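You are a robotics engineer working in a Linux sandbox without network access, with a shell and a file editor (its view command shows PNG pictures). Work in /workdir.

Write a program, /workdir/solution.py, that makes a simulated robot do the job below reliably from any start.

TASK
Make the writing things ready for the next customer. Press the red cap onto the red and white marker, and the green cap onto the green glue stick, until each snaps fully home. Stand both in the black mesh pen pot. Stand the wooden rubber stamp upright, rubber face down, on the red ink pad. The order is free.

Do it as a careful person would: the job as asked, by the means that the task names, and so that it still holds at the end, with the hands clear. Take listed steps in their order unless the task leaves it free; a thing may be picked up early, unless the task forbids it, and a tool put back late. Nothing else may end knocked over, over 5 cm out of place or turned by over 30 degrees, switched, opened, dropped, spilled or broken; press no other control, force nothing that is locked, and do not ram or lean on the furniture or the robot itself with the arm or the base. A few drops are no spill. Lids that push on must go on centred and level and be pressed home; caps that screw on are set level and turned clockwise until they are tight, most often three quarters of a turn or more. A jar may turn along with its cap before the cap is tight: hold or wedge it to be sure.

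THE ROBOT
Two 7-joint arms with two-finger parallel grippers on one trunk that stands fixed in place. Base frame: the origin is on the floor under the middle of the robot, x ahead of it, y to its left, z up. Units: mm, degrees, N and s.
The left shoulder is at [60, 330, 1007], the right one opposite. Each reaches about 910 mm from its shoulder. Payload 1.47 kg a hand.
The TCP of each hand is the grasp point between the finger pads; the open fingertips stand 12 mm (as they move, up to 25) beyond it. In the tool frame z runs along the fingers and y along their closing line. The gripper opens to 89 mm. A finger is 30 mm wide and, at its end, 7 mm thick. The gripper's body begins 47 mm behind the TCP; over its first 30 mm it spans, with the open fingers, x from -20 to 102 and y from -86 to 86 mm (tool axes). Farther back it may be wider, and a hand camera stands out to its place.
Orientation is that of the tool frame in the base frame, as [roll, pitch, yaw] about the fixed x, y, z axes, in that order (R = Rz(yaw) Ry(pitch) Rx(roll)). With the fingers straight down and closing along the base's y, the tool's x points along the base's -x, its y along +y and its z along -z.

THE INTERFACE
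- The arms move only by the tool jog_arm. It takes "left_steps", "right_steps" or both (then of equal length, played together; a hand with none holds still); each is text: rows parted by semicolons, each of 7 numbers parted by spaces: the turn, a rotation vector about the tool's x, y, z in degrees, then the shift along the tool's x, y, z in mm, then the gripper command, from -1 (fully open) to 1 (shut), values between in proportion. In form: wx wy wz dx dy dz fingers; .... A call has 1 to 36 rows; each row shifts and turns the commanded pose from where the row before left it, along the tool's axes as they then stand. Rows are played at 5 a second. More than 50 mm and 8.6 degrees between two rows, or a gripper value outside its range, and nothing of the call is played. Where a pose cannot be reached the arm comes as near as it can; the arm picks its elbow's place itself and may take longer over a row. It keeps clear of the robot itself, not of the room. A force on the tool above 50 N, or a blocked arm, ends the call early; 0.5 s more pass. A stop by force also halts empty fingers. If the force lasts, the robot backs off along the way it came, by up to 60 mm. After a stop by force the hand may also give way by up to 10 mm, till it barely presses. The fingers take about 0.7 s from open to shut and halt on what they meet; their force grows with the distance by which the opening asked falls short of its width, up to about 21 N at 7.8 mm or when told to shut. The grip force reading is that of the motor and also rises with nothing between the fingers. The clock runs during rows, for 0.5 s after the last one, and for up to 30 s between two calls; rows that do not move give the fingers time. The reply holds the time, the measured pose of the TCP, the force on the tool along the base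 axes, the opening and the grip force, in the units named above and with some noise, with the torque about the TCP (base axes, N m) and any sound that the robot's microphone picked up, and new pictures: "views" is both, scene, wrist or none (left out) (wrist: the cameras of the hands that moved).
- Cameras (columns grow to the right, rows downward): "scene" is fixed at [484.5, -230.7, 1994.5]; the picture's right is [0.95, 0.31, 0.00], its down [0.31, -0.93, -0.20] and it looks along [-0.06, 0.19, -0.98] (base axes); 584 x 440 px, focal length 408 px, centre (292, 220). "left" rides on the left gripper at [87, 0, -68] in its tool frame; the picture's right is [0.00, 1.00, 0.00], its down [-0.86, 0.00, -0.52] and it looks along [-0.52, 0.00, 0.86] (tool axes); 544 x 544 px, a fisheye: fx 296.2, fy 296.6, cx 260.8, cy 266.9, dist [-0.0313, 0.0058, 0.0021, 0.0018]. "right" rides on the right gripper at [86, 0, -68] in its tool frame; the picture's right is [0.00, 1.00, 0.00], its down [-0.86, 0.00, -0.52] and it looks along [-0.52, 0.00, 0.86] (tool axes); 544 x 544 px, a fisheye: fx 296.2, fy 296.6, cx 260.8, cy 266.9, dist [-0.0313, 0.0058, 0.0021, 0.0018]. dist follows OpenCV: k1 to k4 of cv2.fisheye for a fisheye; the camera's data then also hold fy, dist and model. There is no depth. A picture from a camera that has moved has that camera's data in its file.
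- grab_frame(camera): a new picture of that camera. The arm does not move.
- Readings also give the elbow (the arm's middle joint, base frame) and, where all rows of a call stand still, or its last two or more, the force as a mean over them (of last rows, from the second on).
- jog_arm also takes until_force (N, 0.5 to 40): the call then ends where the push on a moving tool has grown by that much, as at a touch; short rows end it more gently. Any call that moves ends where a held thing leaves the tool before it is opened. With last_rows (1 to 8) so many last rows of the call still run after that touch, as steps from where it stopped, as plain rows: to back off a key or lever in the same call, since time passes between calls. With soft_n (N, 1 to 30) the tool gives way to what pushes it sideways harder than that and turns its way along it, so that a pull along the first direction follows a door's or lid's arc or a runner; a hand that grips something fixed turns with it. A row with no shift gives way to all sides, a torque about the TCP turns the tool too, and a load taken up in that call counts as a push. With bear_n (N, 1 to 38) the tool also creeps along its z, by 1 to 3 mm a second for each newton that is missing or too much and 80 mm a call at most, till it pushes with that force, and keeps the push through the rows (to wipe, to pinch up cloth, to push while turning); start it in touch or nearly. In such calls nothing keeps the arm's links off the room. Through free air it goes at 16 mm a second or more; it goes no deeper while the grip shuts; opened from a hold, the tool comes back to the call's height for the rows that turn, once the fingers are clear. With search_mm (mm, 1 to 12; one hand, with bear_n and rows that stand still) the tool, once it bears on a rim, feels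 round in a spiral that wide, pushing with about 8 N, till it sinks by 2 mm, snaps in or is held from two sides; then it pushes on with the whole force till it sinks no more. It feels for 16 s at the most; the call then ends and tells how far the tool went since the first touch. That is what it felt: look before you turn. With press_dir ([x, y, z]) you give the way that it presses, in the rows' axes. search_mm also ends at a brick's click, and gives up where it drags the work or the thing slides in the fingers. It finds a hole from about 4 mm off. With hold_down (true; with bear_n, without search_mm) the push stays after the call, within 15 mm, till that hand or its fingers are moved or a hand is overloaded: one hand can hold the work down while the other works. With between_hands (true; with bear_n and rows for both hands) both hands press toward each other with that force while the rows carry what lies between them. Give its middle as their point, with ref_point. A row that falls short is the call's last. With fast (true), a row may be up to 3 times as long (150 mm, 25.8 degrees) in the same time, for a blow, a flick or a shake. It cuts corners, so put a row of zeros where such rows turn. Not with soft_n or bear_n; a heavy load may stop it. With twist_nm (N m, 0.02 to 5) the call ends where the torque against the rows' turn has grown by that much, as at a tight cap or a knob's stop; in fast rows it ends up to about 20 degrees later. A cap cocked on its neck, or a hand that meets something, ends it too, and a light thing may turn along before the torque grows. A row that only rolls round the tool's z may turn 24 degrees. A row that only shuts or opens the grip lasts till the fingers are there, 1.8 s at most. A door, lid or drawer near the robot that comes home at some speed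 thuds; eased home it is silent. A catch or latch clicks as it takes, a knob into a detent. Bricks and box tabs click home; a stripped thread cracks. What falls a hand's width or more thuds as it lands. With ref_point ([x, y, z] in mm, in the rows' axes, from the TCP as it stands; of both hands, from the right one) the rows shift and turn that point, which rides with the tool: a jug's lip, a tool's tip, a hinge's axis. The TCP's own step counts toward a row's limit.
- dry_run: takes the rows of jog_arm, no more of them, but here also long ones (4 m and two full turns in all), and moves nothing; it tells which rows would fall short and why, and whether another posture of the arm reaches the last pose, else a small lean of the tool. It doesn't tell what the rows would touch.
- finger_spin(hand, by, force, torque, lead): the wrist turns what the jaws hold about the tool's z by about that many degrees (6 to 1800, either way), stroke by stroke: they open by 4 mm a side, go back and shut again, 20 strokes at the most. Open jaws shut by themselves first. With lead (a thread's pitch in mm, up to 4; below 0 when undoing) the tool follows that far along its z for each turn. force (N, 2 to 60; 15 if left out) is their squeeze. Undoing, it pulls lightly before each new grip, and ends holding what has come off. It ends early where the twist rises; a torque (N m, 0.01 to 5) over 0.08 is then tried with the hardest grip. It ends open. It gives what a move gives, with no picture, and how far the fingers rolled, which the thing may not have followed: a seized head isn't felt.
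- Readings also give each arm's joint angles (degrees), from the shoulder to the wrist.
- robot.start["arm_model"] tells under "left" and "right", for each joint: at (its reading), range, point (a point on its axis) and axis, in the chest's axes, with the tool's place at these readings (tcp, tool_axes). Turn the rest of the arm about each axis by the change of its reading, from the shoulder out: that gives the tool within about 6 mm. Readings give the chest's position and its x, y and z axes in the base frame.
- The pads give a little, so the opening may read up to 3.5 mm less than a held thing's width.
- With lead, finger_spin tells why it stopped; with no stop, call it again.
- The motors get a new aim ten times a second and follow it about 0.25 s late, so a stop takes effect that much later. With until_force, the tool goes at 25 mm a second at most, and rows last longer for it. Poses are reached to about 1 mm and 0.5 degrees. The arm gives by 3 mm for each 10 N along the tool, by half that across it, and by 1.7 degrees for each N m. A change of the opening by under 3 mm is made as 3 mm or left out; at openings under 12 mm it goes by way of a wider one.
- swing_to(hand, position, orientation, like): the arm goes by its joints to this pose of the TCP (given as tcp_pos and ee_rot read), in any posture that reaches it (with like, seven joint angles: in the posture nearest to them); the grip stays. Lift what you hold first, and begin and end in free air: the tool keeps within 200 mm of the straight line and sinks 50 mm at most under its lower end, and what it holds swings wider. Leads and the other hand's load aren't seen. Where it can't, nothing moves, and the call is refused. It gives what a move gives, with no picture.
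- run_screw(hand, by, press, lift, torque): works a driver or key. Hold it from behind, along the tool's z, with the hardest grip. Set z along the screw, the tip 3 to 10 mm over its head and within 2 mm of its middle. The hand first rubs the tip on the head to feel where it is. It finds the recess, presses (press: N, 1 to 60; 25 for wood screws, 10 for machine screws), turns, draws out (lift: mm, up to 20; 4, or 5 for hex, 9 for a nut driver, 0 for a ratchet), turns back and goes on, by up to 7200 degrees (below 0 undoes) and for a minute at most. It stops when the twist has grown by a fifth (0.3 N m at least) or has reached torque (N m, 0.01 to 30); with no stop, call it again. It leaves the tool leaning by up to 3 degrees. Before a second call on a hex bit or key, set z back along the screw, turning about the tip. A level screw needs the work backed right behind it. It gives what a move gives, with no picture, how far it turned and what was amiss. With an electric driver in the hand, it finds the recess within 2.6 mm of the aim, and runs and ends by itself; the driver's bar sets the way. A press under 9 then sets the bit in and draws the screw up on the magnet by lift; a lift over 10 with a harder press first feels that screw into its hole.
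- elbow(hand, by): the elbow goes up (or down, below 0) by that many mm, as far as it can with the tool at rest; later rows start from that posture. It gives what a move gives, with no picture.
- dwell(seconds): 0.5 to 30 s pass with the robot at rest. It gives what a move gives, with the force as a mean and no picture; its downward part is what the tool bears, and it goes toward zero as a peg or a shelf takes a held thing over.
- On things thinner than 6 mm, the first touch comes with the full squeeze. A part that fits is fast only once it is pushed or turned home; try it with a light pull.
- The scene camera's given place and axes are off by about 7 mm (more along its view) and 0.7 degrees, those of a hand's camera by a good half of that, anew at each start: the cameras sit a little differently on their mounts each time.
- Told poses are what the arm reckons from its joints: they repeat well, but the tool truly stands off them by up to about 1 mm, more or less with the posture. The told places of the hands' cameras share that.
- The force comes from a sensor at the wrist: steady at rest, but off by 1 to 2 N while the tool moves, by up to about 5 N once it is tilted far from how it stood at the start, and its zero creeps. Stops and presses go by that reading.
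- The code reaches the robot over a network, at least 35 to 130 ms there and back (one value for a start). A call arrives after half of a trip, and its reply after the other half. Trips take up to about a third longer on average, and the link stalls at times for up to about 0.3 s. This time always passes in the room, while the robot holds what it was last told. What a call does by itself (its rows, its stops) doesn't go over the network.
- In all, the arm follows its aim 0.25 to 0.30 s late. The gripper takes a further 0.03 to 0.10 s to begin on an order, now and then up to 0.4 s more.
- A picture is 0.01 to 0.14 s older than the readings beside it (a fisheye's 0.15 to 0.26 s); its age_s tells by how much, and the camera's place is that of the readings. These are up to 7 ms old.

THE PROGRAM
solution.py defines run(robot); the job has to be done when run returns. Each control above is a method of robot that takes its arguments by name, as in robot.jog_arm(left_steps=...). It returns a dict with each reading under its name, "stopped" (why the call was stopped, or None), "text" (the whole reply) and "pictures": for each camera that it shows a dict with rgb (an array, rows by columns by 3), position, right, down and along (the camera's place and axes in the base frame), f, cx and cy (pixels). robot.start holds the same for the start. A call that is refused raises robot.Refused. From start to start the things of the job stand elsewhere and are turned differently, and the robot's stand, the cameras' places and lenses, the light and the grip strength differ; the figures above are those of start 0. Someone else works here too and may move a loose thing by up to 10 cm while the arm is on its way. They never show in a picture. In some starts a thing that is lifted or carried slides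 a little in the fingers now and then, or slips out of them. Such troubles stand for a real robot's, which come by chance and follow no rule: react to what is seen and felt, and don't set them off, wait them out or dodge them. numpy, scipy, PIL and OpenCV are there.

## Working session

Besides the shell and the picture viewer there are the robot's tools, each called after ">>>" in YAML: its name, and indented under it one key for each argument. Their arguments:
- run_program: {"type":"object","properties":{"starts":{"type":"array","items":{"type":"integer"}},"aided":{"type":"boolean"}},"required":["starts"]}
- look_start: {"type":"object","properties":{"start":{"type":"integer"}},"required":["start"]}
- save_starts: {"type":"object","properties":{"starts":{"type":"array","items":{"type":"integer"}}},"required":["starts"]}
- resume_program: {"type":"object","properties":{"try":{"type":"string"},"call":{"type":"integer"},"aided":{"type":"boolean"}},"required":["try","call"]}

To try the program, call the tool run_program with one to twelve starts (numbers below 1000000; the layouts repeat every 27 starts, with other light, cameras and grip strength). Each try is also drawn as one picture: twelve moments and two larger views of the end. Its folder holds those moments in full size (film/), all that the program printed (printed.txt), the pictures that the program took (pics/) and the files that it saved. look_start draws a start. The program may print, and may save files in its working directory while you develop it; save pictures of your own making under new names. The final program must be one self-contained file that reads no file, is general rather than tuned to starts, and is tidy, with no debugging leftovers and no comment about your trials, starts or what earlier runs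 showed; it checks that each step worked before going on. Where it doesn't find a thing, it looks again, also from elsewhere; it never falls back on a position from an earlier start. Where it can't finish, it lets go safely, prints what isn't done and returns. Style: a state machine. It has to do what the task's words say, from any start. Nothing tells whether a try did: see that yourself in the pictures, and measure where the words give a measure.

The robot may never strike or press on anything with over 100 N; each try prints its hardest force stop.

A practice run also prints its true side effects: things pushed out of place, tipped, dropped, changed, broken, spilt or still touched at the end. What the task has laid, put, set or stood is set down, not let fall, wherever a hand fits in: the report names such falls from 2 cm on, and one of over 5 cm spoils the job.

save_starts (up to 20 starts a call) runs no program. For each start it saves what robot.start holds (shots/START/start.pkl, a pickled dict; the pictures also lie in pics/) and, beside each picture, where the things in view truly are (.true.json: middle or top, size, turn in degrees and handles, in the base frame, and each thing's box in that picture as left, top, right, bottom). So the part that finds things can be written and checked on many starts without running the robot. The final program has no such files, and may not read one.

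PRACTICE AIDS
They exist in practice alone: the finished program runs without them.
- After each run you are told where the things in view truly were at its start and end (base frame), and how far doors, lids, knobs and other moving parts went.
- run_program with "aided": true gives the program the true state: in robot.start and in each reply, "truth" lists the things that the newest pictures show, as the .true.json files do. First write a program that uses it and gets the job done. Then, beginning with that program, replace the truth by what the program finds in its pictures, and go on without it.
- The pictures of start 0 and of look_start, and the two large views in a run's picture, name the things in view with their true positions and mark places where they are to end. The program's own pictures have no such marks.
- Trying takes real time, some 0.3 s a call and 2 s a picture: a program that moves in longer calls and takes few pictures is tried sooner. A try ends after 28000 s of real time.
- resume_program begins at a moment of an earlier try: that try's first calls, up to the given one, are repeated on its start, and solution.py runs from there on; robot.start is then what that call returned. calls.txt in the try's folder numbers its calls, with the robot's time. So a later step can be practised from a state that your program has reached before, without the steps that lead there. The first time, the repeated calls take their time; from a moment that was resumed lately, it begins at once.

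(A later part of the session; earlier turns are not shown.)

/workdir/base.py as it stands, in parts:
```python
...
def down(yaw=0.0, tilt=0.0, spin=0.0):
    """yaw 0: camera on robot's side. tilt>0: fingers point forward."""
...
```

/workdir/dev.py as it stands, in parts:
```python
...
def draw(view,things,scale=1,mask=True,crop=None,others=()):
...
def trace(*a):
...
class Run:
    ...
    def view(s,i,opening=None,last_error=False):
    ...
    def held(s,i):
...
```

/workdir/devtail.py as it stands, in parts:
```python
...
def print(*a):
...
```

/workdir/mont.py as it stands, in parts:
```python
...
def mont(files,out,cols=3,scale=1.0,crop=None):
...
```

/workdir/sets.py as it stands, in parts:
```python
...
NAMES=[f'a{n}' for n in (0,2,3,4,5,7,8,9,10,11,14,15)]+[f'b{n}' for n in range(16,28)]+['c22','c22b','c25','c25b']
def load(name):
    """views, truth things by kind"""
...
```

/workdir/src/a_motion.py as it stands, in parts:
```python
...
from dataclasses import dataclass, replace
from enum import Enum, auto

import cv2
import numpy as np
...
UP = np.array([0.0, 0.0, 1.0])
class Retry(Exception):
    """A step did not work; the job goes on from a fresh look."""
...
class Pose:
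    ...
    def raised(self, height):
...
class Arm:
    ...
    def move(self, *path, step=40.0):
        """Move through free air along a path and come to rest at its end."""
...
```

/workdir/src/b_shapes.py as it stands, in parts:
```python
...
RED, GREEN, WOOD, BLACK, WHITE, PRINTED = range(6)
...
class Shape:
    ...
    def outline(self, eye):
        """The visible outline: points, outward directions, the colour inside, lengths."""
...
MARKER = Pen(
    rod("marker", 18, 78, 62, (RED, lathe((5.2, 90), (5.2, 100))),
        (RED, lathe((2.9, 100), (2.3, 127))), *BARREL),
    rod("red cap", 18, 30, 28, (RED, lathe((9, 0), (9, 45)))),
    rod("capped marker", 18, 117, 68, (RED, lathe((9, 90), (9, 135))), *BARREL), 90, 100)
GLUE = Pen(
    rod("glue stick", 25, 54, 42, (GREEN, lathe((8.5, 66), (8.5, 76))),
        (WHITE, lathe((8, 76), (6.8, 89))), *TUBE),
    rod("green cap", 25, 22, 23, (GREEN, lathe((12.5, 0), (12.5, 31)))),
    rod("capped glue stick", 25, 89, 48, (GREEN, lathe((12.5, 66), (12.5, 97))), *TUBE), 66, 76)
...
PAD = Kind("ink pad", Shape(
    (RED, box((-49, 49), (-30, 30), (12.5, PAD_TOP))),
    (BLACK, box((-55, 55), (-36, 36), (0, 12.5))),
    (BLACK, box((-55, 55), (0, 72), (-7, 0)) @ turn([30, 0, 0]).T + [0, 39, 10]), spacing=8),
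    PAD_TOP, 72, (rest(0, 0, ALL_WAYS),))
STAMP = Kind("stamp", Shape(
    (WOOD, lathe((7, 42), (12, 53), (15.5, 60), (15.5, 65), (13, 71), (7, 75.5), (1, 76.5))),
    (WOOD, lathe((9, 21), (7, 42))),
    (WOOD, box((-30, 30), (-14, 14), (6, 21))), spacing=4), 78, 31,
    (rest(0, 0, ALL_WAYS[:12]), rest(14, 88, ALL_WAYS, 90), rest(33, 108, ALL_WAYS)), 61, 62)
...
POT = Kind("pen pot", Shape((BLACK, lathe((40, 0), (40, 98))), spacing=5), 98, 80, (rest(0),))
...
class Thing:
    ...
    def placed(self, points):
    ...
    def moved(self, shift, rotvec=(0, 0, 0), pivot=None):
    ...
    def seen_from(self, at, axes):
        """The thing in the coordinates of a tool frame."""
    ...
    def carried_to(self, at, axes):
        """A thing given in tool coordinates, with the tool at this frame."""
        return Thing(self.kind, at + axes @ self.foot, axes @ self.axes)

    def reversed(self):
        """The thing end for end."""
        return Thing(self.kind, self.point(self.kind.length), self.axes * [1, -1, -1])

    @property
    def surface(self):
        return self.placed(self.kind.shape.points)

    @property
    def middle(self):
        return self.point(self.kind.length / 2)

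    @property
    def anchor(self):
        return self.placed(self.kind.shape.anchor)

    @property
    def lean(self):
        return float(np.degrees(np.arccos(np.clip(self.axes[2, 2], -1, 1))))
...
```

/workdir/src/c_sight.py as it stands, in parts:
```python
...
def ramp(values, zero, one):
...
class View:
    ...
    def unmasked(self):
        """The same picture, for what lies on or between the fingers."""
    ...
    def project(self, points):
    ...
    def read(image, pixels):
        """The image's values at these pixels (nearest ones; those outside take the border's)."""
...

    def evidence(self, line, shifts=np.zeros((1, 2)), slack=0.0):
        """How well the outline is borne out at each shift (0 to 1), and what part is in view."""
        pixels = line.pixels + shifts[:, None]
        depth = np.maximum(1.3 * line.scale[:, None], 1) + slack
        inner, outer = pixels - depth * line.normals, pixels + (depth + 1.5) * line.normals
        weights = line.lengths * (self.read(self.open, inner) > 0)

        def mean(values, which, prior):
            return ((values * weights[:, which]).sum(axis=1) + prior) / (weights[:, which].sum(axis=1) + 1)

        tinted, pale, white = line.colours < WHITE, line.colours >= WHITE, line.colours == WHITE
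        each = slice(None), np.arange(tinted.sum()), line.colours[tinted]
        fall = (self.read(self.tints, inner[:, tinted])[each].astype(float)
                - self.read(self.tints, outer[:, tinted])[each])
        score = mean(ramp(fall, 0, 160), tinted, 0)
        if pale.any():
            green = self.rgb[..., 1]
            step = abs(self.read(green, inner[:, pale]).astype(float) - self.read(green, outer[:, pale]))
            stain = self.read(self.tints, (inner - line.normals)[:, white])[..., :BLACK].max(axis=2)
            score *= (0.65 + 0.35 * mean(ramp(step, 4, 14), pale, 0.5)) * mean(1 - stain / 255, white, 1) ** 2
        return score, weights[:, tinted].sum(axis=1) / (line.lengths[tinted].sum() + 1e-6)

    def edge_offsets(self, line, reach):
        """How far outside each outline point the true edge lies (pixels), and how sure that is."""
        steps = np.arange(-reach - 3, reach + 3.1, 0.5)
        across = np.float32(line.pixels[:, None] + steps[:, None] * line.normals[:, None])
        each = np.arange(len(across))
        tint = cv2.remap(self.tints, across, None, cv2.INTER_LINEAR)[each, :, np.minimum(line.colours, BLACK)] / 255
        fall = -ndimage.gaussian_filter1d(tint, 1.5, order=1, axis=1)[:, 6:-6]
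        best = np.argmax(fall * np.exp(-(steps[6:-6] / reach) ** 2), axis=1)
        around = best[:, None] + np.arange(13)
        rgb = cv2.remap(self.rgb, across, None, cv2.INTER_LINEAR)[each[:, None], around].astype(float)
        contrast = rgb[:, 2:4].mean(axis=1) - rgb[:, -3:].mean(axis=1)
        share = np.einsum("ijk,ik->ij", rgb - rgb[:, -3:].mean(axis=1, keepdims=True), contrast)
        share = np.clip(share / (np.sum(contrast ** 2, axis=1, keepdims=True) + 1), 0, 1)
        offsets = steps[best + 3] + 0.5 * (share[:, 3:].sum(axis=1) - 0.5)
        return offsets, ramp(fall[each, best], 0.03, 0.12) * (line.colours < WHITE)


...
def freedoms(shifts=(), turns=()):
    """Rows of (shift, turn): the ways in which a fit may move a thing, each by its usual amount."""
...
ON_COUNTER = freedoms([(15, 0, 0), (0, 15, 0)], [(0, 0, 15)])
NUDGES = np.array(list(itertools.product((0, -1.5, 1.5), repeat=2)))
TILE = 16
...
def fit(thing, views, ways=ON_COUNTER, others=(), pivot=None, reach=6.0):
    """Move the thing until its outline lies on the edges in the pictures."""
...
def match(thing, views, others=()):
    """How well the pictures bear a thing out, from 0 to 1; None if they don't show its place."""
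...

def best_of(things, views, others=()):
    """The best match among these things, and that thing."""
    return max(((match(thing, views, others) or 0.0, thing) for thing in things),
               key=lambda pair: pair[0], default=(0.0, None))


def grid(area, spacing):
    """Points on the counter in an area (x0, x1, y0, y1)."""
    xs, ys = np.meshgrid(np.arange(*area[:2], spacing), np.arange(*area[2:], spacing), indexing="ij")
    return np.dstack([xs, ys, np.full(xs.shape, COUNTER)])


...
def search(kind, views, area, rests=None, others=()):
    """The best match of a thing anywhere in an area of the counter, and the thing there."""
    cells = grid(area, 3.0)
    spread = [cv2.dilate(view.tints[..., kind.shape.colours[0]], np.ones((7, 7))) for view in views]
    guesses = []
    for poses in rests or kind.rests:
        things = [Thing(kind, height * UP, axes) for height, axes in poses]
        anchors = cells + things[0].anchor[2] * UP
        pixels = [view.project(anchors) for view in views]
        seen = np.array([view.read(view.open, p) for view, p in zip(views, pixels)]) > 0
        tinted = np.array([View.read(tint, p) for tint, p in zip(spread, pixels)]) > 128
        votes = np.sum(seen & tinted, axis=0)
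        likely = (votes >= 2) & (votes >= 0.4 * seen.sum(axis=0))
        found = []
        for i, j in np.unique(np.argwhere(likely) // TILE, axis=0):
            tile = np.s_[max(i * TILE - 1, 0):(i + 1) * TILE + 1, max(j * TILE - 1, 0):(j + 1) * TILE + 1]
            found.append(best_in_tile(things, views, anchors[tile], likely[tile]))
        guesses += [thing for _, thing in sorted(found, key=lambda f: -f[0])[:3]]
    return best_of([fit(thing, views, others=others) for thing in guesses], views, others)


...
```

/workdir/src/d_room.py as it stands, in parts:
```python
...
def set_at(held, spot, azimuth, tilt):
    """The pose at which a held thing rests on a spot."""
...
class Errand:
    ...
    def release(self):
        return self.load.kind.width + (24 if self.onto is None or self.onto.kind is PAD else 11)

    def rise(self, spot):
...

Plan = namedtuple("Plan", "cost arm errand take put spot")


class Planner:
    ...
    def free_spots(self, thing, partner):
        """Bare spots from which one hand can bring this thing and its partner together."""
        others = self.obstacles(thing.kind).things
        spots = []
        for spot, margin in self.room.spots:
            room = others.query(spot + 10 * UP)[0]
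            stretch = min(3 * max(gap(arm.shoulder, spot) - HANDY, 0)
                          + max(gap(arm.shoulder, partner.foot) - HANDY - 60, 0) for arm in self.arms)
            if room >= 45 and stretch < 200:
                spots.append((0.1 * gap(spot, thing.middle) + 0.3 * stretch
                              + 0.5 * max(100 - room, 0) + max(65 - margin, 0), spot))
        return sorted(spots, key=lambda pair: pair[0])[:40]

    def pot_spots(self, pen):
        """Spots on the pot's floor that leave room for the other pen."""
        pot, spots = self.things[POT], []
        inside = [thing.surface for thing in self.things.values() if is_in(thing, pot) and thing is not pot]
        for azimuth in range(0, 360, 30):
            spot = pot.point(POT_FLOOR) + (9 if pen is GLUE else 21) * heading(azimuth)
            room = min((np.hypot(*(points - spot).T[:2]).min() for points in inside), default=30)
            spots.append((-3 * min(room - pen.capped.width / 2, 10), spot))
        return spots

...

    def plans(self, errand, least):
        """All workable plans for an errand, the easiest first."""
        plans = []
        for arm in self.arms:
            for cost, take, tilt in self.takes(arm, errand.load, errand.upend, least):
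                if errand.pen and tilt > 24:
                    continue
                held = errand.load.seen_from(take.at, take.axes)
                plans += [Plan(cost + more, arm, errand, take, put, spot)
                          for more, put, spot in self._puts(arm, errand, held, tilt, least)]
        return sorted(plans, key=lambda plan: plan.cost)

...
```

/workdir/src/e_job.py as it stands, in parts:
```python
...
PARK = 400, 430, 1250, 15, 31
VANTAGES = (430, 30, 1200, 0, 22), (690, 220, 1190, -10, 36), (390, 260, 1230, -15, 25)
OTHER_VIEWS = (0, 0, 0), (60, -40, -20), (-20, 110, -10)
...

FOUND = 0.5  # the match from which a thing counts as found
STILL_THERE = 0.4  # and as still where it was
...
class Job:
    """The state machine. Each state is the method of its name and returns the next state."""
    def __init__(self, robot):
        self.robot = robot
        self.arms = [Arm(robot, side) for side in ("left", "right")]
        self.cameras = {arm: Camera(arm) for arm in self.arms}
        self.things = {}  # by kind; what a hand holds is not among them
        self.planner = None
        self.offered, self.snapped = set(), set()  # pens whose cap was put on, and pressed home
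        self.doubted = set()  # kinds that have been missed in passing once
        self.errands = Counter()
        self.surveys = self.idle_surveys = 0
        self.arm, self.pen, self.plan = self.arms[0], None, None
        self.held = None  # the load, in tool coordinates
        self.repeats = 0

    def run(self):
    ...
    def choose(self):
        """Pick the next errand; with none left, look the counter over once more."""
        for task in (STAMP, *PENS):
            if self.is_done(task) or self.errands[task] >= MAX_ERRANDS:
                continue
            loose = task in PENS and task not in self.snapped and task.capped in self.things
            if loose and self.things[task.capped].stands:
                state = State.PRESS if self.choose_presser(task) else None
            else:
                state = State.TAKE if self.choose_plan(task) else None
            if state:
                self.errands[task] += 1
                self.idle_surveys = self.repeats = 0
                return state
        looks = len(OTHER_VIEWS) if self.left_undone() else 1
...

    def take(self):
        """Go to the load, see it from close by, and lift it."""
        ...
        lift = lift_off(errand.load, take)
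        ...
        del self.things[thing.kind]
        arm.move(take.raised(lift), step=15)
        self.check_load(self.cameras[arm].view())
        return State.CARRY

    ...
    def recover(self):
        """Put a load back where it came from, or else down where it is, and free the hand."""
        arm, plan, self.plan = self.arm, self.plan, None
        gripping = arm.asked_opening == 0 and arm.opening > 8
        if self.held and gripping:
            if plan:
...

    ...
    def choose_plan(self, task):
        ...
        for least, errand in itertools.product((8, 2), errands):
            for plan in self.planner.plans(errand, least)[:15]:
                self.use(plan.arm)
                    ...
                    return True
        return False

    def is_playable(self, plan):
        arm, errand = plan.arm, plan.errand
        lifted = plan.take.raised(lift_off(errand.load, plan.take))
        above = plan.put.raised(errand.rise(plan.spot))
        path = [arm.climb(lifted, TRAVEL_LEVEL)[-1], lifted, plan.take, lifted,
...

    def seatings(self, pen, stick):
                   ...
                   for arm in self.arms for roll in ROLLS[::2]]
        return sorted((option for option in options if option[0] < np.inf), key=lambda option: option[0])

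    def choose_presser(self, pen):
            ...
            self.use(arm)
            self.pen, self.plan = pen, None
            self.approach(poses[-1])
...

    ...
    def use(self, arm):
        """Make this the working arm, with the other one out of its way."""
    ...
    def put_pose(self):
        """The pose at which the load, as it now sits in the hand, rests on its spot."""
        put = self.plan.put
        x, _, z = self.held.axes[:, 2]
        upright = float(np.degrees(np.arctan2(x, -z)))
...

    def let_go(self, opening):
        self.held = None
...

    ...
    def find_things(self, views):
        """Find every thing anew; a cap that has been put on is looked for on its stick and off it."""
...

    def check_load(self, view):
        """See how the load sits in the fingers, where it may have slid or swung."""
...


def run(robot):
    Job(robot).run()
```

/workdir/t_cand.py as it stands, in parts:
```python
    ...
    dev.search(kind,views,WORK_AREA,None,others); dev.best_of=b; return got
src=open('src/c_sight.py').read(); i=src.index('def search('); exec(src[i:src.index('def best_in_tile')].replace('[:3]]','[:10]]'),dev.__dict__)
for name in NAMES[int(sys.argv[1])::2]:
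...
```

```bash
cd /workdir && for n in 17 19 22 25; do echo == $n; grep -E "pen pot|touch|refit capped" runs/015_start$n/out.txt | cut -c1-170 | grep -v "^$" | awk '/plan/{p=1} p' | head -24; done
```

```text
== 17
   plan cost=23 left capped glue stick->pen pot upend=False take=([ 351.4  -87.9 1011. ] az=-55 tilt=0) put=([ 533.8   43.9 1015. ] az=-31 tilt=0)
   refit capped glue stick 0.90 [ 0.4 -0.1  0. ]
   refit pen pot 0.89 [ 0.  -1.9  0. ]
   touch True 0.00 [ 0.2 -0.2 -0.3]
   refit capped glue stick 0.90 [ 3.3 -3.8  0. ]
   touch True -0.38 [ 0.  -0.4  0. ]
   touch False 0.00 [-0.1 -0.3 -0.5]
   plan cost=-4 left capped marker->pen pot upend=False take=([ 414.8  135.4 1039. ] az=-29 tilt=0) put=([ 507.9   57.  1043. ] az=-31 tilt=0)
   refit capped marker 0.88 [-0.2  1.2  0. ]
   refit pen pot 0.97 [ 3.2 -3.2  0. ]
   touch True -0.10 [ 0.4 -0.5 -0.4]
   refit capped marker 0.97 [-0.4 -1.5  0. ]
   found 0.93 <pen pot mid=[529.7  44.8 959. ] lean=0 dir=3>
== 19
   plan cost=27 left capped glue stick->pen pot upend=False take=([ 417.8 -104.8 1010.7] az=-51 tilt=12) put=([ 582.1   33.1 1014.7] az=-30 tilt=12)
   refit capped glue stick 0.87 [ 0.4 -0.5  0. ]
   refit pen pot 0.94 [ 3.8 -4.   0. ]
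   refit pen pot 0.96 [0.1 0.2 0. ]
   touch True -0.30 [-0.2 -0.1  0.5]
   refit capped glue stick 0.97 [ 2.9 -2.1  0. ]
   found 0.88 <pen pot mid=[581.2  32.3 959. ] lean=0 dir=4>
   touch True 0.73 [0.  0.  0.5]
   touch False 0.00 [-0.2 -0.2  0.2]
   plan cost=15 left capped marker->pen pot upend=False take=([ 461.6  136.5 1038.7] az=-26 tilt=12) put=([ 560.9   44.  1042.7] az=-30 tilt=12)
   refit capped marker 0.95 [0.8 0.2 0. ]
   refit pen pot 1.00 [ 1.7 -1.1  0. ]
   touch True -0.10 [-0.1  0.   0.6]
   refit capped marker 0.99 [ 1.3 -0.1  0. ]
   found 0.81 <pen pot mid=[579.4  35.  959. ] lean=0 dir=-5>
== 22
   plan cost=33 right capped glue stick->pen pot upend=False take=([ 572.4 -302.6 1010. ] az=3 tilt=24) put=([ 581.6   69.1 1014. ] az=37 tilt=24)
   refit capped glue stick 0.84 [0.9 1.  0. ]
   refit pen pot 0.97 [2.5 2.6 0. ]
   refit pen pot 0.91 [-0.  -0.4  0. ]
   touch True -4.14 [ 0.  -0.5  0.9]
   refit capped glue stick 0.99 [4.7 3.9 0. ]
   touch True 6.64 [0.4 0.6 0.6]
   found 0.83 <pen pot mid=[582.8  70.5 959. ] lean=0 dir=-1>
   found 0.78 <pen pot mid=[582.2  70.1 959. ] lean=0 dir=-14>
   found 0.83 <pen pot mid=[583.4  71.4 959. ] lean=0 dir=-10>
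   touch True -1.19 [-0.3  0.2  1. ]
   found 0.82 <pen pot mid=[582.9  70.4 959. ] lean=0 dir=-0>
   touch True 0.39 [-0.2  0.7  0.8]
   touch False 0.00 [ 0.1  0.3 -0.4]
   plan cost=9 left capped marker->pen pot upend=False take=([ 461.9  136.5 1039. ] az=-26 tilt=0) put=([ 561.9   70.4 1043. ] az=3 tilt=0)
   refit capped marker 0.96 [0.4 0.5 0. ]
   refit pen pot 0.92 [0.7 0.1 0. ]
   touch True -0.10 [-0.3  0.6  0.7]
   refit capped marker 0.90 [-1.9 -0.2  0. ]
   found 0.74 <pen pot mid=[582.4  70.1 959. ] lean=0 dir=-17>
== 25
   plan cost=25 right capped glue stick->pen pot upend=False take=([ 394.5 -240.5 1011. ] az=15 tilt=0) put=([ 362.3  -91.1 1015. ] az=38 tilt=0)
   refit capped glue stick 0.97 [-0.5 -0.7  0. ]
   refit pen pot 0.82 [ 0.8 -1.9  0. ]
   touch True -0.30 [-0.2 -0.2 -0.1]
   refit capped glue stick 0.86 [ 2.8 -2.1  0. ]
   touch True 1.82 [ 0.1 -0.5  0.7]
   touch False 0.00 [ 0.  -0.2 -0.3]
   plan cost=-3 right capped marker->pen pot upend=False take=([ 396.1  133.3 1039. ] az=54 tilt=0) put=([ 337.2 -108.  1043. ] az=39 tilt=0)
   refit capped marker 0.99 [ 0.  -0.2  0. ]
   refit pen pot 0.90 [ 2.8 -0.9  0. ]
   touch True 95.49 [-0.6 -0.4  0.7]
   refit pen pot 0.90 [-0. -0.  0.]
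   touch True 95.39 [-0.4 -0.3  0.7]
   refit pen pot 0.91 [-0.1  0.3  0. ]
   touch True 95.39 [-0.4 -0.6  0.5]
   found 0.69 <pen pot mid=[357.5 -97.  959. ] lean=0 dir=6>
   refit capped marker 0.39 [12.7 12.5  0. ]
   found 0.80 <pen pot mid=[357.5 -97.2 959. ] lean=0 dir=-1>
   plan cost=-3 right capped marker->pen pot upend=False take=([ 397.7  135.5 1039. ] az=54 tilt=0) put=([ 339.3 -107.7 1043. ] az=39 tilt=0)
   refit capped marker 0.99 [-0.6 -1.8  0. ]
   refit pen pot 0.92 [ 0.2 -1.3  0. ]
   touch True 0.10 [-0.2 -0.3  1.1]
   refit capped marker 0.96 [ 0.3 -1.   0. ]
   found 0.84 <pen pot mid=[357.3 -97.  959. ] lean=0 dir=1>
```

```bash
cd /workdir && python - <<'E'
def sub(p,*pairs):
    s=open(p).read()
    for a,b in pairs:
        if isinstance(a,tuple): a=s[s.index(a[0]):s.index(a[1])]
        assert s.count(a)==1,(p,a,s.count(a))
        s=s.replace(a,b)
    open(p,'w').write(s)
open('edit.py','w').write('''def sub(p,*pairs):
    s=open(p).read()
    for a,b in pairs:
        if isinstance(a,tuple):
            i=s.index(a[0]); a=s[i:s.index(a[1],i)]
        assert s.count(a)==1,(p,a,s.count(a))
        s=s.replace(a,b)
    open(p,'w').write(s)
''')
from edit import sub
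sub('src/b_shapes.py',("""    def reversed(self):
""",'''    def contains(self, points):
        local = self.local(points)
        return np.any([np.all(local @ faces[:, :3].T + faces[:, 3] < 0, axis=-1)
                       for faces in self.kind.shape.faces], axis=0)

    def reversed(self):
'''))
sub('src/c_sight.py',
(("    def evidence(self","    def edge_offsets("),'''    def evidence(self, line, shifts=np.zeros((1, 2)), slack=0.0):
        """How well the colours bear out an outline at each shift (0 to 1), and what part is in view."""
        pixels = line.pixels + shifts[:, None]
        inner, outer = pixels - (line.probes + slack) * line.normals, pixels + (line.probes + slack + 1.5) * line.normals
        weights = line.lengths * (self.read(self.open, inner) > 0)

        def mean(values, which, prior):
            return ((values * weights[:, which]).sum(axis=1) + prior) / (weights[:, which].sum(axis=1) + 1)

        tinted, white = line.colours < WHITE, line.colours == WHITE
        each = slice(None), np.arange(tinted.sum()), line.colours[tinted]
        fall = (self.read(self.tints, inner[:, tinted])[each].astype(float)
                - self.read(self.tints, outer[:, tinted])[each])
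        stain = self.read(self.tints, (inner - line.normals)[:, white])[..., :BLACK].max(axis=2) / 255
        return (mean(ramp(fall, 0, 160), tinted, 0) * mean(1 - stain, white, 1) ** 2,
                weights[:, tinted].sum(axis=1) / (line.lengths[tinted].sum() + 1e-6))

    def pale_edges(self, line):
        """The lengths of the uncoloured outline that show as an edge, and that are in view."""
        pixels = line.pixels + np.array([-2, 0, 2])[:, None, None] * line.normals
        inner, outer = pixels - line.probes * line.normals, pixels + (line.probes + 1.5) * line.normals
        step = abs(self.read(self.rgb, inner)[..., 1].astype(float) - self.read(self.rgb, outer)[..., 1])
        weights = line.lengths * line.scale * (line.colours >= WHITE) * self.read(self.open, inner[1])
        return weights @ ramp(step.max(axis=0), 5, 15), weights.sum()

    def changed_area(self, earlier, thing):
        """How much of a held thing (square millimetres) has changed colour since an earlier picture."""
        inside = np.zeros_like(self.open)
        for corners in thing.kind.shape.corners:
            cv2.fillConvexPoly(inside, cv2.convexHull(np.int32(self.project(thing.placed(corners)))), 1)
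        inside = cv2.erode(inside, np.ones((7, 7), np.uint8))
        colour = thing.kind.shape.colours[0]
        changed = inside * (cv2.absdiff(self.tints[..., colour], earlier.tints[..., colour]) > 200)
        scale = self.lens["f"] / np.linalg.norm(self.tool[0] - self.eye)
        return cv2.morphologyEx(changed, cv2.MORPH_OPEN, np.ones((3, 3), np.uint8)).sum() / scale ** 2

'''),
('''    @property
    def size(self):''','''    @property
    def probes(self):
        """How far from the outline the colours are read, in pixels."""
        return np.maximum(1.3 * self.scale[:, None], 1)

    @property
    def size(self):'''),
(("def best_of(","def grid("),'''def solidity(thing, views, others):
    """How far a thing's pale body shows in the pictures and has room to be there, from 0 to 1."""
    if any(other.contains(thing.surface).mean() > 0.05 for other in others if other.kind is not POT):
        return 0.0
    shown, length = np.sum([view.pale_edges(view.outline(thing, others)) for view in views], axis=0)
    return ramp((shown + 20) / (length + 20), 0.3, 0.8)


def best_of(things, views, others=()):
    """The best match among these things, and that thing."""
    return max(((match(thing, views, others) or 0.0, thing) for thing in things), key=itemgetter(0))


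'''),
("""        likely = (votes >= 2) & (votes >= 0.4 * seen.sum(axis=0))
""","""        likely = (votes >= 2) & (votes >= 0.4 * seen.sum(axis=0))
        for other in others:
            likely[likely] &= (other.kind is POT) | ~other.contains(anchors[likely])
"""),
("""        guesses += [thing for _, thing in sorted(found, key=lambda f: -f[0])[:3]]
    return best_of([fit(thing, views, others=others) for thing in guesses], views, others)
""","""        guesses += [fit(thing, views, others=others) for _, thing in sorted(found, key=itemgetter(0))[-8:]]
    return max((((match(thing, views, others) or 0.0) * solidity(thing, views, others), thing)
                for thing in guesses), key=itemgetter(0), default=(0.0, None))
"""))
sub('src/a_motion.py',("from enum import Enum, auto\n","from enum import Enum, auto\nfrom operator import itemgetter\n"))
s=open('src/d_room.py').read().replace("key=lambda pair: pair[0]","key=itemgetter(0)"); open('src/d_room.py','w').write(s)
s=open('src/e_job.py').read().replace("key=lambda option: option[0]","key=itemgetter(0)"); open('src/e_job.py','w').write(s)
E
cat > t_gate.py <<'E'
from dev import *
for d in sorted(glob.glob('runs/015_start*')):
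    r=Run(os.path.basename(d)); out=[]; ref=None
    for i,m in enumerate(r.meta):
        if not m['held']: ref=None; continue
        if ref is None: ref=r.view(i); h=r.held(i).seen_from(*m['tool']); continue
        v=r.view(i); out.append(f"{i}:{m['held'][0][:9]} {v.changed_area(ref,h.carried_to(*v.tool)):.0f}")
    print(d[-2:],' | '.join(out))
E
python t_gate.py
```

```text
16 9:stamp 0 | 14:green cap 16 | 18:capped gl 9 | 23:marker 0 | 28:red cap 10 | 32:capped ma 0
17 9:stamp 0 | 14:green cap 0 | 18:capped gl 0 | 23:marker 0 | 28:red cap 0 | 32:capped ma 0
18 9:stamp 33 | 14:green cap 1 | 18:capped gl 0 | 23:marker 0 | 28:red cap 35 | 32:capped ma 26
19 9:stamp 0 | 10:stamp 0 | 15:green cap 0 | 19:capped gl 0 | 20:capped gl 1 | 31:marker 0 | 36:red cap 0 | 40:capped ma 0
20 9:stamp 3 | 14:green cap 0 | 18:capped gl 0 | 29:marker 0 | 41:marker 0 | 52:red cap 0 | 56:capped ma 0
21 9:stamp 16 | 14:green cap 0 | 18:capped gl 0 | 23:marker 0 | 28:red cap 0 | 32:capped ma 105 | 33:capped ma 100
22 9:stamp 0 | 10:stamp 0 | 15:green cap 0 | 19:capped gl 0 | 20:capped gl 0 | 25:marker 0 | 26:marker 0 | 53:marker 0 | 64:marker 0 | 69:red cap 0 | 73:capped ma 0
23 9:stamp 0 | 14:green cap 0 | 18:capped gl 0 | 23:marker 0 | 28:red cap 7 | 32:capped ma 0 | 33:capped ma 0
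24 9:stamp 9 | 14:green cap 0 | 18:capped gl 0 | 23:marker 0 | 28:marker 0 | 33:red cap 0 | 37:capped ma 0
25 9:stamp 0 | 14:green cap 33 | 18:capped gl 0 | 23:marker 0 | 28:red cap 0 | 32:capped ma 0 | 33:capped ma 0 | 34:capped ma 0 | 52:capped ma 0
26 9:stamp 0 | 14:green cap 0 | 18:capped gl 0 | 23:marker 0 | 28:red cap 0 | 32:capped ma 0
27 9:stamp 0 | 22:green cap 0 | 26:capped gl 0 | 31:marker 0 | 45:red cap 0 | 50:red cap 0 | 54:capped ma 0
```

```bash
cd /workdir && python - <<'E'
from edit import sub
sub('src/c_sight.py',
(("    def changed_area(","    def edge_offsets("),'''    def change(self, earlier, thing):
        """What part of a held thing's colour has come or gone since an earlier picture."""
        inside = np.zeros_like(self.open)
        for corners in thing.kind.shape.corners:
            cv2.fillConvexPoly(inside, cv2.convexHull(np.int32(self.project(thing.placed(corners)))), 1)
        inside = cv2.erode(inside, np.ones((7, 7), np.uint8))
        now, then = (view.tints[..., thing.kind.shape.colours[0]] * inside for view in (self, earlier))
        changed = ndimage.binary_opening(cv2.absdiff(now, then) > 200, np.ones((3, 3)))
        return changed.sum() / (np.sum(then > 128) + 500)

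'''),
("""NUDGES = ""","""SLIDING = freedoms([(0.5, 0, 0), (0, 0.5, 0), (0, 0, 6)])
NUDGES = """))
sub('src/d_room.py',
("""        return self.load.kind.width + (24 if self.onto is None or self.onto.kind is PAD else 11)
""","""        return self.load.kind.width + (11 if self.pen else 7 if self.onto and self.onto.kind is POT else 24)
"""),
("(9 if pen is GLUE else 21)","(7 if pen is GLUE else 22)"),
('''Plan = namedtuple("Plan", "cost arm errand take put spot")
''','''class Plan(namedtuple("Plan", "cost arm errand take put spot")):
    """A way to run an errand: the hand, its poses for taking and setting down, and the spot."""

    @property
    def hold(self):
        return self.arm, self.errand.load.kind, self.take.tilt

    def likeness(self, other):
        return (self.hold == other.hold) * (1 + (abs(self.put.azimuth - other.put.azimuth) < 40))
'''),
('''    def plans(self, errand, least):
        """All workable plans for an errand, the easiest first."""''','''    def plans(self, errand, least, failed):
        """All workable plans for an errand: the easiest first, and those like failed ones later."""'''),
("return sorted(plans, key=lambda plan: plan.cost)","return sorted(plans, key=lambda plan: plan.cost + 15 * sum(map(plan.likeness, failed)))"))
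sub('src/e_job.py',
(("VANTAGES = ","HOMES = "),'''VANTAGES = (370, 330, 1220, 10, 25), (690, 220, 1190, -10, 36), (470, 60, 1200, 0, 25), (380, 60, 1200, -70, 25)
OTHER_VIEWS = (0, 0, 0), (30, -60, 15), (-20, 70, -10)

'''),
("FOUND = 0.5 ","FOUND = 0.45 "),
("        self.held = None  # the load, in tool coordinates\n","        self.failed = []  # plans that came to nothing\n        self.held = None  # the load, in tool coordinates\n        self.imprint = None  # the view in which it sat that way\n"),
("""        arm.move(take.raised(lift), step=15)
        self.check_load(self.cameras[arm].view())
""","""        self.imprint = self.cameras[arm].view()
        arm.move(take.raised(lift), step=15)
        self.check_grip()
"""),
("""        arm, plan, self.plan = self.arm, self.plan, None
""","""        arm, plan, self.plan = self.arm, self.plan, None
        self.failed += [plan] if plan else []
"""),
("""        \"\"\"Pick the next errand; with none left, look the counter over once more.\"\"\"
""","""        \"\"\"Pick the next errand; with none left, look the counter over once more.\"\"\"
        self.plan = None
"""),
("self.pen, self.plan = pen, None","self.pen = pen"),
(("            for plan in self.planner.plans(errand, least)[:15]:","        return False\n\n    def is_playable"),'''            tried = Counter()
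            for plan in self.planner.plans(errand, least, self.failed):
                tried[plan.hold] += 1
                if tried[plan.hold] <= 4 and self.is_playable(plan):
                    trace('plan', plan, sum(tried.values()))  # DEV
                    self.plan = plan
                    return True
'''),
("""        arm, errand = plan.arm, plan.errand
        lifted =""","""        arm, errand = plan.arm, plan.errand
        self.use(arm)
        lifted ="""),
(("        put = self.plan.put\n        x, _, z","    def let_go"),'''        return set_at(self.held, self.plan.spot, self.plan.put.azimuth, self.plan.put.tilt)

'''),
(("    def check_load(self","def run(robot)"),'''    def check_grip(self):
        if abs(self.arm.opening - self.held.kind.width) > 8:
            raise Retry(f"the {self.held.kind} has left the fingers")

    def check_load(self, view):
        """See whether the load has moved in the fingers, and follow it if it has only slid down."""
        self.check_grip()
        thing = self.held.carried_to(*view.tool)
        trace('change', thing.kind, view.change(self.imprint, thing), self.arm.opening)  # DEV
        if view.change(self.imprint, thing) < 0.08:
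            return
        views = [view.unmasked()]
        score, seen = best_of([fit(thing.moved(-drop * UP), views, SLIDING) for drop in range(0, 25, 4)], views)
        trace('load', score, seen.foot - thing.foot)  # DEV
        if score < 0.3 or self.plan.errand.upend:
            raise Retry(f"the {thing.kind} has shifted in the fingers")
        self.held, self.imprint = seen.seen_from(*view.tool), view


'''))
E
sed -i 's/{v.changed_area(ref,h.carried_to(\*v.tool)):.0f}/{v.change(ref,h.carried_to(*v.tool))*100:.0f}/' t_gate.py; python t_gate.py
cat > t_find.py <<'E'
from sets import *
import time,dev
class Fake:
    class Refused(Exception): pass
    def __init__(s,n): s.start=pickle.load(open(f'shots/{n}/start.pkl','rb'))
for name in NAMES[int(sys.argv[1])::2]:
    V,T=load(name)
    out=[]; dev.trace=lambda tag,sc,th: out.append(f"{str(th.kind)[:9]} {sc:.2f}/{np.linalg.norm(th.middle-T[th.kind].middle) if th.kind in T else -1:.0f}" if th else 'none')
    j=Job(Fake(0)); t=time.time()
    if name[0]=='c': j.offered={GLUE}; j.snapped={GLUE}
    if name[:3]=='c25': j.offered={GLUE,MARKER}; j.snapped={GLUE,MARKER}
    j.find_things(V); print(name,' | '.join(out),'%.0fs'%(time.time()-t),flush=True)
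E
(python t_find.py 0 > c0.txt 2>&1 & python t_find.py 1 > c1.txt 2>&1; wait); cat c0.txt c1.txt
```

```text
16 9:stamp 0 | 14:green cap 3 | 18:capped gl 1 | 23:marker 0 | 28:red cap 2 | 32:capped ma 0
17 9:stamp 0 | 14:green cap 0 | 18:capped gl 0 | 23:marker 0 | 28:red cap 0 | 32:capped ma 0
18 9:stamp 4 | 14:green cap 0 | 18:capped gl 0 | 23:marker 0 | 28:red cap 7 | 32:capped ma 4
19 9:stamp 0 | 10:stamp 0 | 15:green cap 0 | 19:capped gl 0 | 20:capped gl 0 | 31:marker 0 | 36:red cap 0 | 40:capped ma 0
20 9:stamp 0 | 14:green cap 0 | 18:capped gl 0 | 29:marker 0 | 41:marker 0 | 52:red cap 0 | 56:capped ma 0
21 9:stamp 2 | 14:green cap 0 | 18:capped gl 0 | 23:marker 0 | 28:red cap 0 | 32:capped ma 17 | 33:capped ma 16
22 9:stamp 0 | 10:stamp 0 | 15:green cap 0 | 19:capped gl 0 | 20:capped gl 0 | 25:marker 0 | 26:marker 0 | 53:marker 0 | 64:marker 0 | 69:red cap 0 | 73:capped ma 0
23 9:stamp 0 | 14:green cap 0 | 18:capped gl 0 | 23:marker 0 | 28:red cap 1 | 32:capped ma 0 | 33:capped ma 0
24 9:stamp 1 | 14:green cap 0 | 18:capped gl 0 | 23:marker 0 | 28:marker 0 | 33:red cap 0 | 37:capped ma 0
25 9:stamp 0 | 14:green cap 6 | 18:capped gl 0 | 23:marker 0 | 28:red cap 0 | 32:capped ma 0 | 33:capped ma 0 | 34:capped ma 0 | 52:capped ma 0
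26 9:stamp 0 | 14:green cap 0 | 18:capped gl 0 | 23:marker 0 | 28:red cap 0 | 32:capped ma 0
27 9:stamp 0 | 22:green cap 0 | 26:capped gl 0 | 31:marker 0 | 45:red cap 0 | 50:red cap 0 | 54:capped ma 0
Still running in the background as job /tmp/bash_jobs.1000/e10dc6f871f9 (pid 4576).
```

```bash
cd /workdir; cat c0.txt c1.txt
```

```text
a0 pen pot 0.93/3 | ink pad 0.77/2 | stamp 0.66/1 | red cap 0.85/2 | marker 0.81/2 | green cap 0.86/2 | glue stic 0.70/1 54s
a3 pen pot 0.82/2 | ink pad 0.79/1 | stamp 0.66/1 | red cap 0.84/3 | marker 0.68/3 | green cap 0.74/0 | glue stic 0.80/1 55s
a5 pen pot 0.91/3 | ink pad 0.74/4 | stamp 0.78/4 | red cap 0.82/1 | marker 0.85/3 | green cap 0.80/4 | glue stic 0.85/3 55s
a8 pen pot 0.90/1 | ink pad 0.74/2 | stamp 0.60/2 | red cap 0.78/2 | marker 0.72/3 | green cap 0.74/2 | glue stic 0.82/3 51s
a10 pen pot 0.83/2 | ink pad 0.77/3 | stamp 0.63/3 | red cap 0.91/2 | marker 0.77/2 | green cap 0.80/2 | glue stic 0.86/2 50s
a14 pen pot 0.94/1 | ink pad 0.77/0 | stamp 0.68/2 | red cap 0.84/1 | marker 0.74/2 | green cap 0.75/1 | glue stic 0.85/2 56s
b16 pen pot 0.93/1 | ink pad 0.72/0 | stamp 0.70/2 | red cap 0.89/1 | marker 0.86/1 | green cap 0.86/1 | glue stic 0.89/2 56s
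b18 pen pot 0.86/3 | ink pad 0.78/3 | stamp 0.69/1 | red cap 0.95/3 | marker 0.83/3 | green cap 0.85/3 | glue stic 0.82/2 59s
b20 pen pot 0.91/2 | ink pad 0.73/3 | stamp 0.77/2 | red cap 0.92/1 | marker 0.80/2 | green cap 0.77/2 | glue stic 0.78/3 59s
b22 pen pot 0.83/2 | ink pad 0.70/2 | stamp 0.60/2 | red cap 0.87/2 | marker 0.69/2 | green cap 0.77/1 | glue stic 0.74/1 51s
b24 pen pot 0.78/1 | ink pad 0.76/2 | stamp 0.72/3 | red cap 0.82/2 | marker 0.78/1 | green cap 0.79/2 | glue stic 0.75/1 59s
b26 pen pot 0.89/2 | ink pad 0.74/2 | stamp 0.63/3 | red cap 0.91/1 | marker 0.77/2 | green cap 0.81/2 | glue stic 0.90/2 47s
c22 pen pot 0.83/0 | ink pad 0.66/0 | stamp 0.76/0 | red cap 0.84/0 | marker 0.74/0 | capped gl 0.89/0 25s
c25 pen pot 0.68/0 | ink pad 0.71/0 | stamp 0.81/0 | capped ma 0.39/520 | capped gl 0.88/0 20s
a2 pen pot 0.90/0 | ink pad 0.75/2 | stamp 0.67/5 | red cap 0.92/1 | marker 0.82/1 | green cap 0.90/0 | glue stic 0.76/2 32s
a4 pen pot 0.85/2 | ink pad 0.71/1 | stamp 0.77/2 | red cap 0.95/1 | marker 0.80/1 | green cap 0.78/1 | glue stic 0.76/0 54s
a7 pen pot 0.96/1 | ink pad 0.68/0 | stamp 0.77/1 | red cap 0.86/1 | marker 0.80/1 | green cap 0.85/1 | glue stic 0.92/0 34s
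a9 pen pot 0.86/1 | ink pad 0.72/2 | stamp 0.57/2 | red cap 0.82/1 | marker 0.74/1 | green cap 0.84/1 | glue stic 0.75/0 32s
a11 pen pot 0.85/2 | ink pad 0.74/2 | stamp 0.74/1 | red cap 0.90/2 | marker 0.79/1 | green cap 0.79/2 | glue stic 0.82/2 56s
a15 pen pot 0.92/1 | ink pad 0.75/1 | stamp 0.68/1 | red cap 0.85/1 | marker 0.79/1 | green cap 0.93/1 | glue stic 0.87/1 56s
b17 pen pot 0.95/2 | ink pad 0.73/2 | stamp 0.57/2 | red cap 0.86/3 | marker 0.72/2 | green cap 0.70/2 | glue stic 0.75/2 52s
b19 pen pot 0.90/3 | ink pad 0.69/7 | stamp 0.68/6 | red cap 0.79/1 | marker 0.53/0 | green cap 0.79/3 | glue stic 0.54/2 49s
b21 pen pot 0.87/2 | ink pad 0.75/3 | stamp 0.67/1 | red cap 0.93/2 | marker 0.87/2 | green cap 0.88/2 | glue stic 0.87/3 56s
b23 pen pot 0.96/2 | ink pad 0.80/3 | stamp 0.62/1 | red cap 0.95/2 | marker 0.84/1 | green cap 0.85/2 | glue stic 0.87/2 59s
b25 pen pot 0.84/1 | ink pad 0.81/1 | stamp 0.67/1 | red cap 0.91/2 | marker 0.87/1 | green cap 0.79/1 | glue stic 0.83/1 57s
b27 pen pot 0.96/1 | ink pad 0.79/2 | stamp 0.67/1 | red cap 0.89/1 | marker 0.84/2 | green cap 0.88/1 | glue stic 0.90/1 61s
c22b pen pot 0.77/0 | ink pad 0.70/0 | stamp 0.68/0 | red cap 0.79/0 | marker 0.69/0 | capped gl 0.86/0 23s
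c25b pen pot 0.80/0 | ink pad 0.77/0 | stamp 0.68/0 | capped ma 0.93/0 | capped gl 0.82/0 20s
```

```bash
cd /workdir && cat > t.py <<'E'
from sets import *
import dev
G=np.array(list(itertools.product(np.arange(-6,6.1,1),repeat=2)))
for name in ('b19','a9','b17','b22'):
    V,T=load(name); print(name)
    if name[0]=='b': print([m['error'] for m in Run(f'015_start{name[1:]}').meta[:6]][2::3])
    for k in (MARKER.stick,GLUE.stick,MARKER.cap,STAMP):
        t=fit(T[k],V); row=[]
        for v in V:
            ln=v.outline(t)
            if ln.size<10: continue
            sc,seen=v.evidence(ln,G); b=np.argmax(sc*(seen>.35)-0.004*np.linalg.norm(G,axis=1))
            row.append(f"{sc[b]:.2f}@{G[b][0]:.0f},{G[b][1]:.0f}" if seen[b]>.35 else '-')
        print('  ',k,round(match(t,V),2),round(solidity(t,V,[]),2),row)
V,T=load('b19'); ims=[]
for k in (MARKER.stick,GLUE.stick):
    t=fit(T[k],V); ims+=[draw(v,[t],2,False,(v.project(t.middle),54)) for v in V]
mont(ims,'v/m.png',6,1)
E
python t.py
```

```text
b19
[array([-0.05,  1.41, -3.31]), array([1.54, 0.36, 0.69])]
   marker 0.53 1.0 ['0.82@0,0', '-', '0.72@0,-1', '0.85@-3,3', '0.86@-3,4', '0.75@-5,3']
   glue stick 0.54 1.0 ['0.76@0,1', '-', '0.93@1,0', '0.79@-4,2', '-', '0.96@-5,3']
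   red cap 0.79 1.0 ['0.98@0,0', '-', '0.98@0,-1', '0.94@-4,3', '-', '0.99@-5,2']
   stamp 0.68 1.0 ['0.62@5,-2', '0.58@0,-2', '-', '0.63@0,0', '0.80@0,1', '0.88@-2,2']
a9
   marker 0.74 1.0 ['0.79@0,0', '0.75@0,0', '0.80@0,-1', '0.73@2,1', '0.77@1,1', '0.81@0,3']
   glue stick 0.79 1.0 ['0.98@-1,-1', '0.88@0,-1', '0.91@-1,-1', '0.92@0,1', '0.81@1,1', '0.61@0,2']
   red cap 0.81 1.0 ['0.89@0,1', '0.99@0,-1', '0.92@-1,1', '0.91@2,1', '0.88@1,1', '0.80@0,2']
   stamp 0.56 1.0 ['-', '0.31@-3,1', '-', '0.62@3,-2', '0.64@-1,0', '0.57@-3,2']
b17
[array([ 6.24, -2.37, -3.08]), array([1.97, 2.92, 1.09])]
   marker 0.72 1.0 ['0.75@0,1', '-', '0.71@1,1', '0.82@-1,-1', '0.88@0,0', '0.70@-1,0']
   glue stick 0.77 1.0 ['0.74@0,0', '-', '0.74@1,0', '0.76@0,0', '-', '0.87@0,0']
   red cap 0.86 1.0 ['0.78@0,0', '-', '0.98@0,0', '0.89@-1,0', '0.07@5,-4', '0.98@-3,-1']
   stamp 0.57 1.0 ['0.60@1,1', '0.55@2,-1', '0.56@3,-3', '0.59@1,1', '0.64@-1,0', '0.60@0,1']
b22
[array([ 7.45,  0.62, -9.34]), array([2.8 , 2.06, 0.22])]
   marker 0.69 1.0 ['0.74@0,-1', '-', '0.70@0,1', '0.78@-1,-1', '0.62@0,0', '0.68@0,0']
   glue stick 0.74 1.0 ['0.91@1,1', '-', '-', '0.83@0,-1', '0.59@0,0', '0.79@0,0']
   red cap 0.87 1.0 ['0.86@1,0', '-', '0.97@0,1', '0.91@0,-1', '-', '0.93@-1,0']
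   stamp 0.6 1.0 ['0.79@1,1', '0.53@1,0', '0.62@1,1', '0.81@0,-1', '0.53@4,-1', '0.54@1,2']
```

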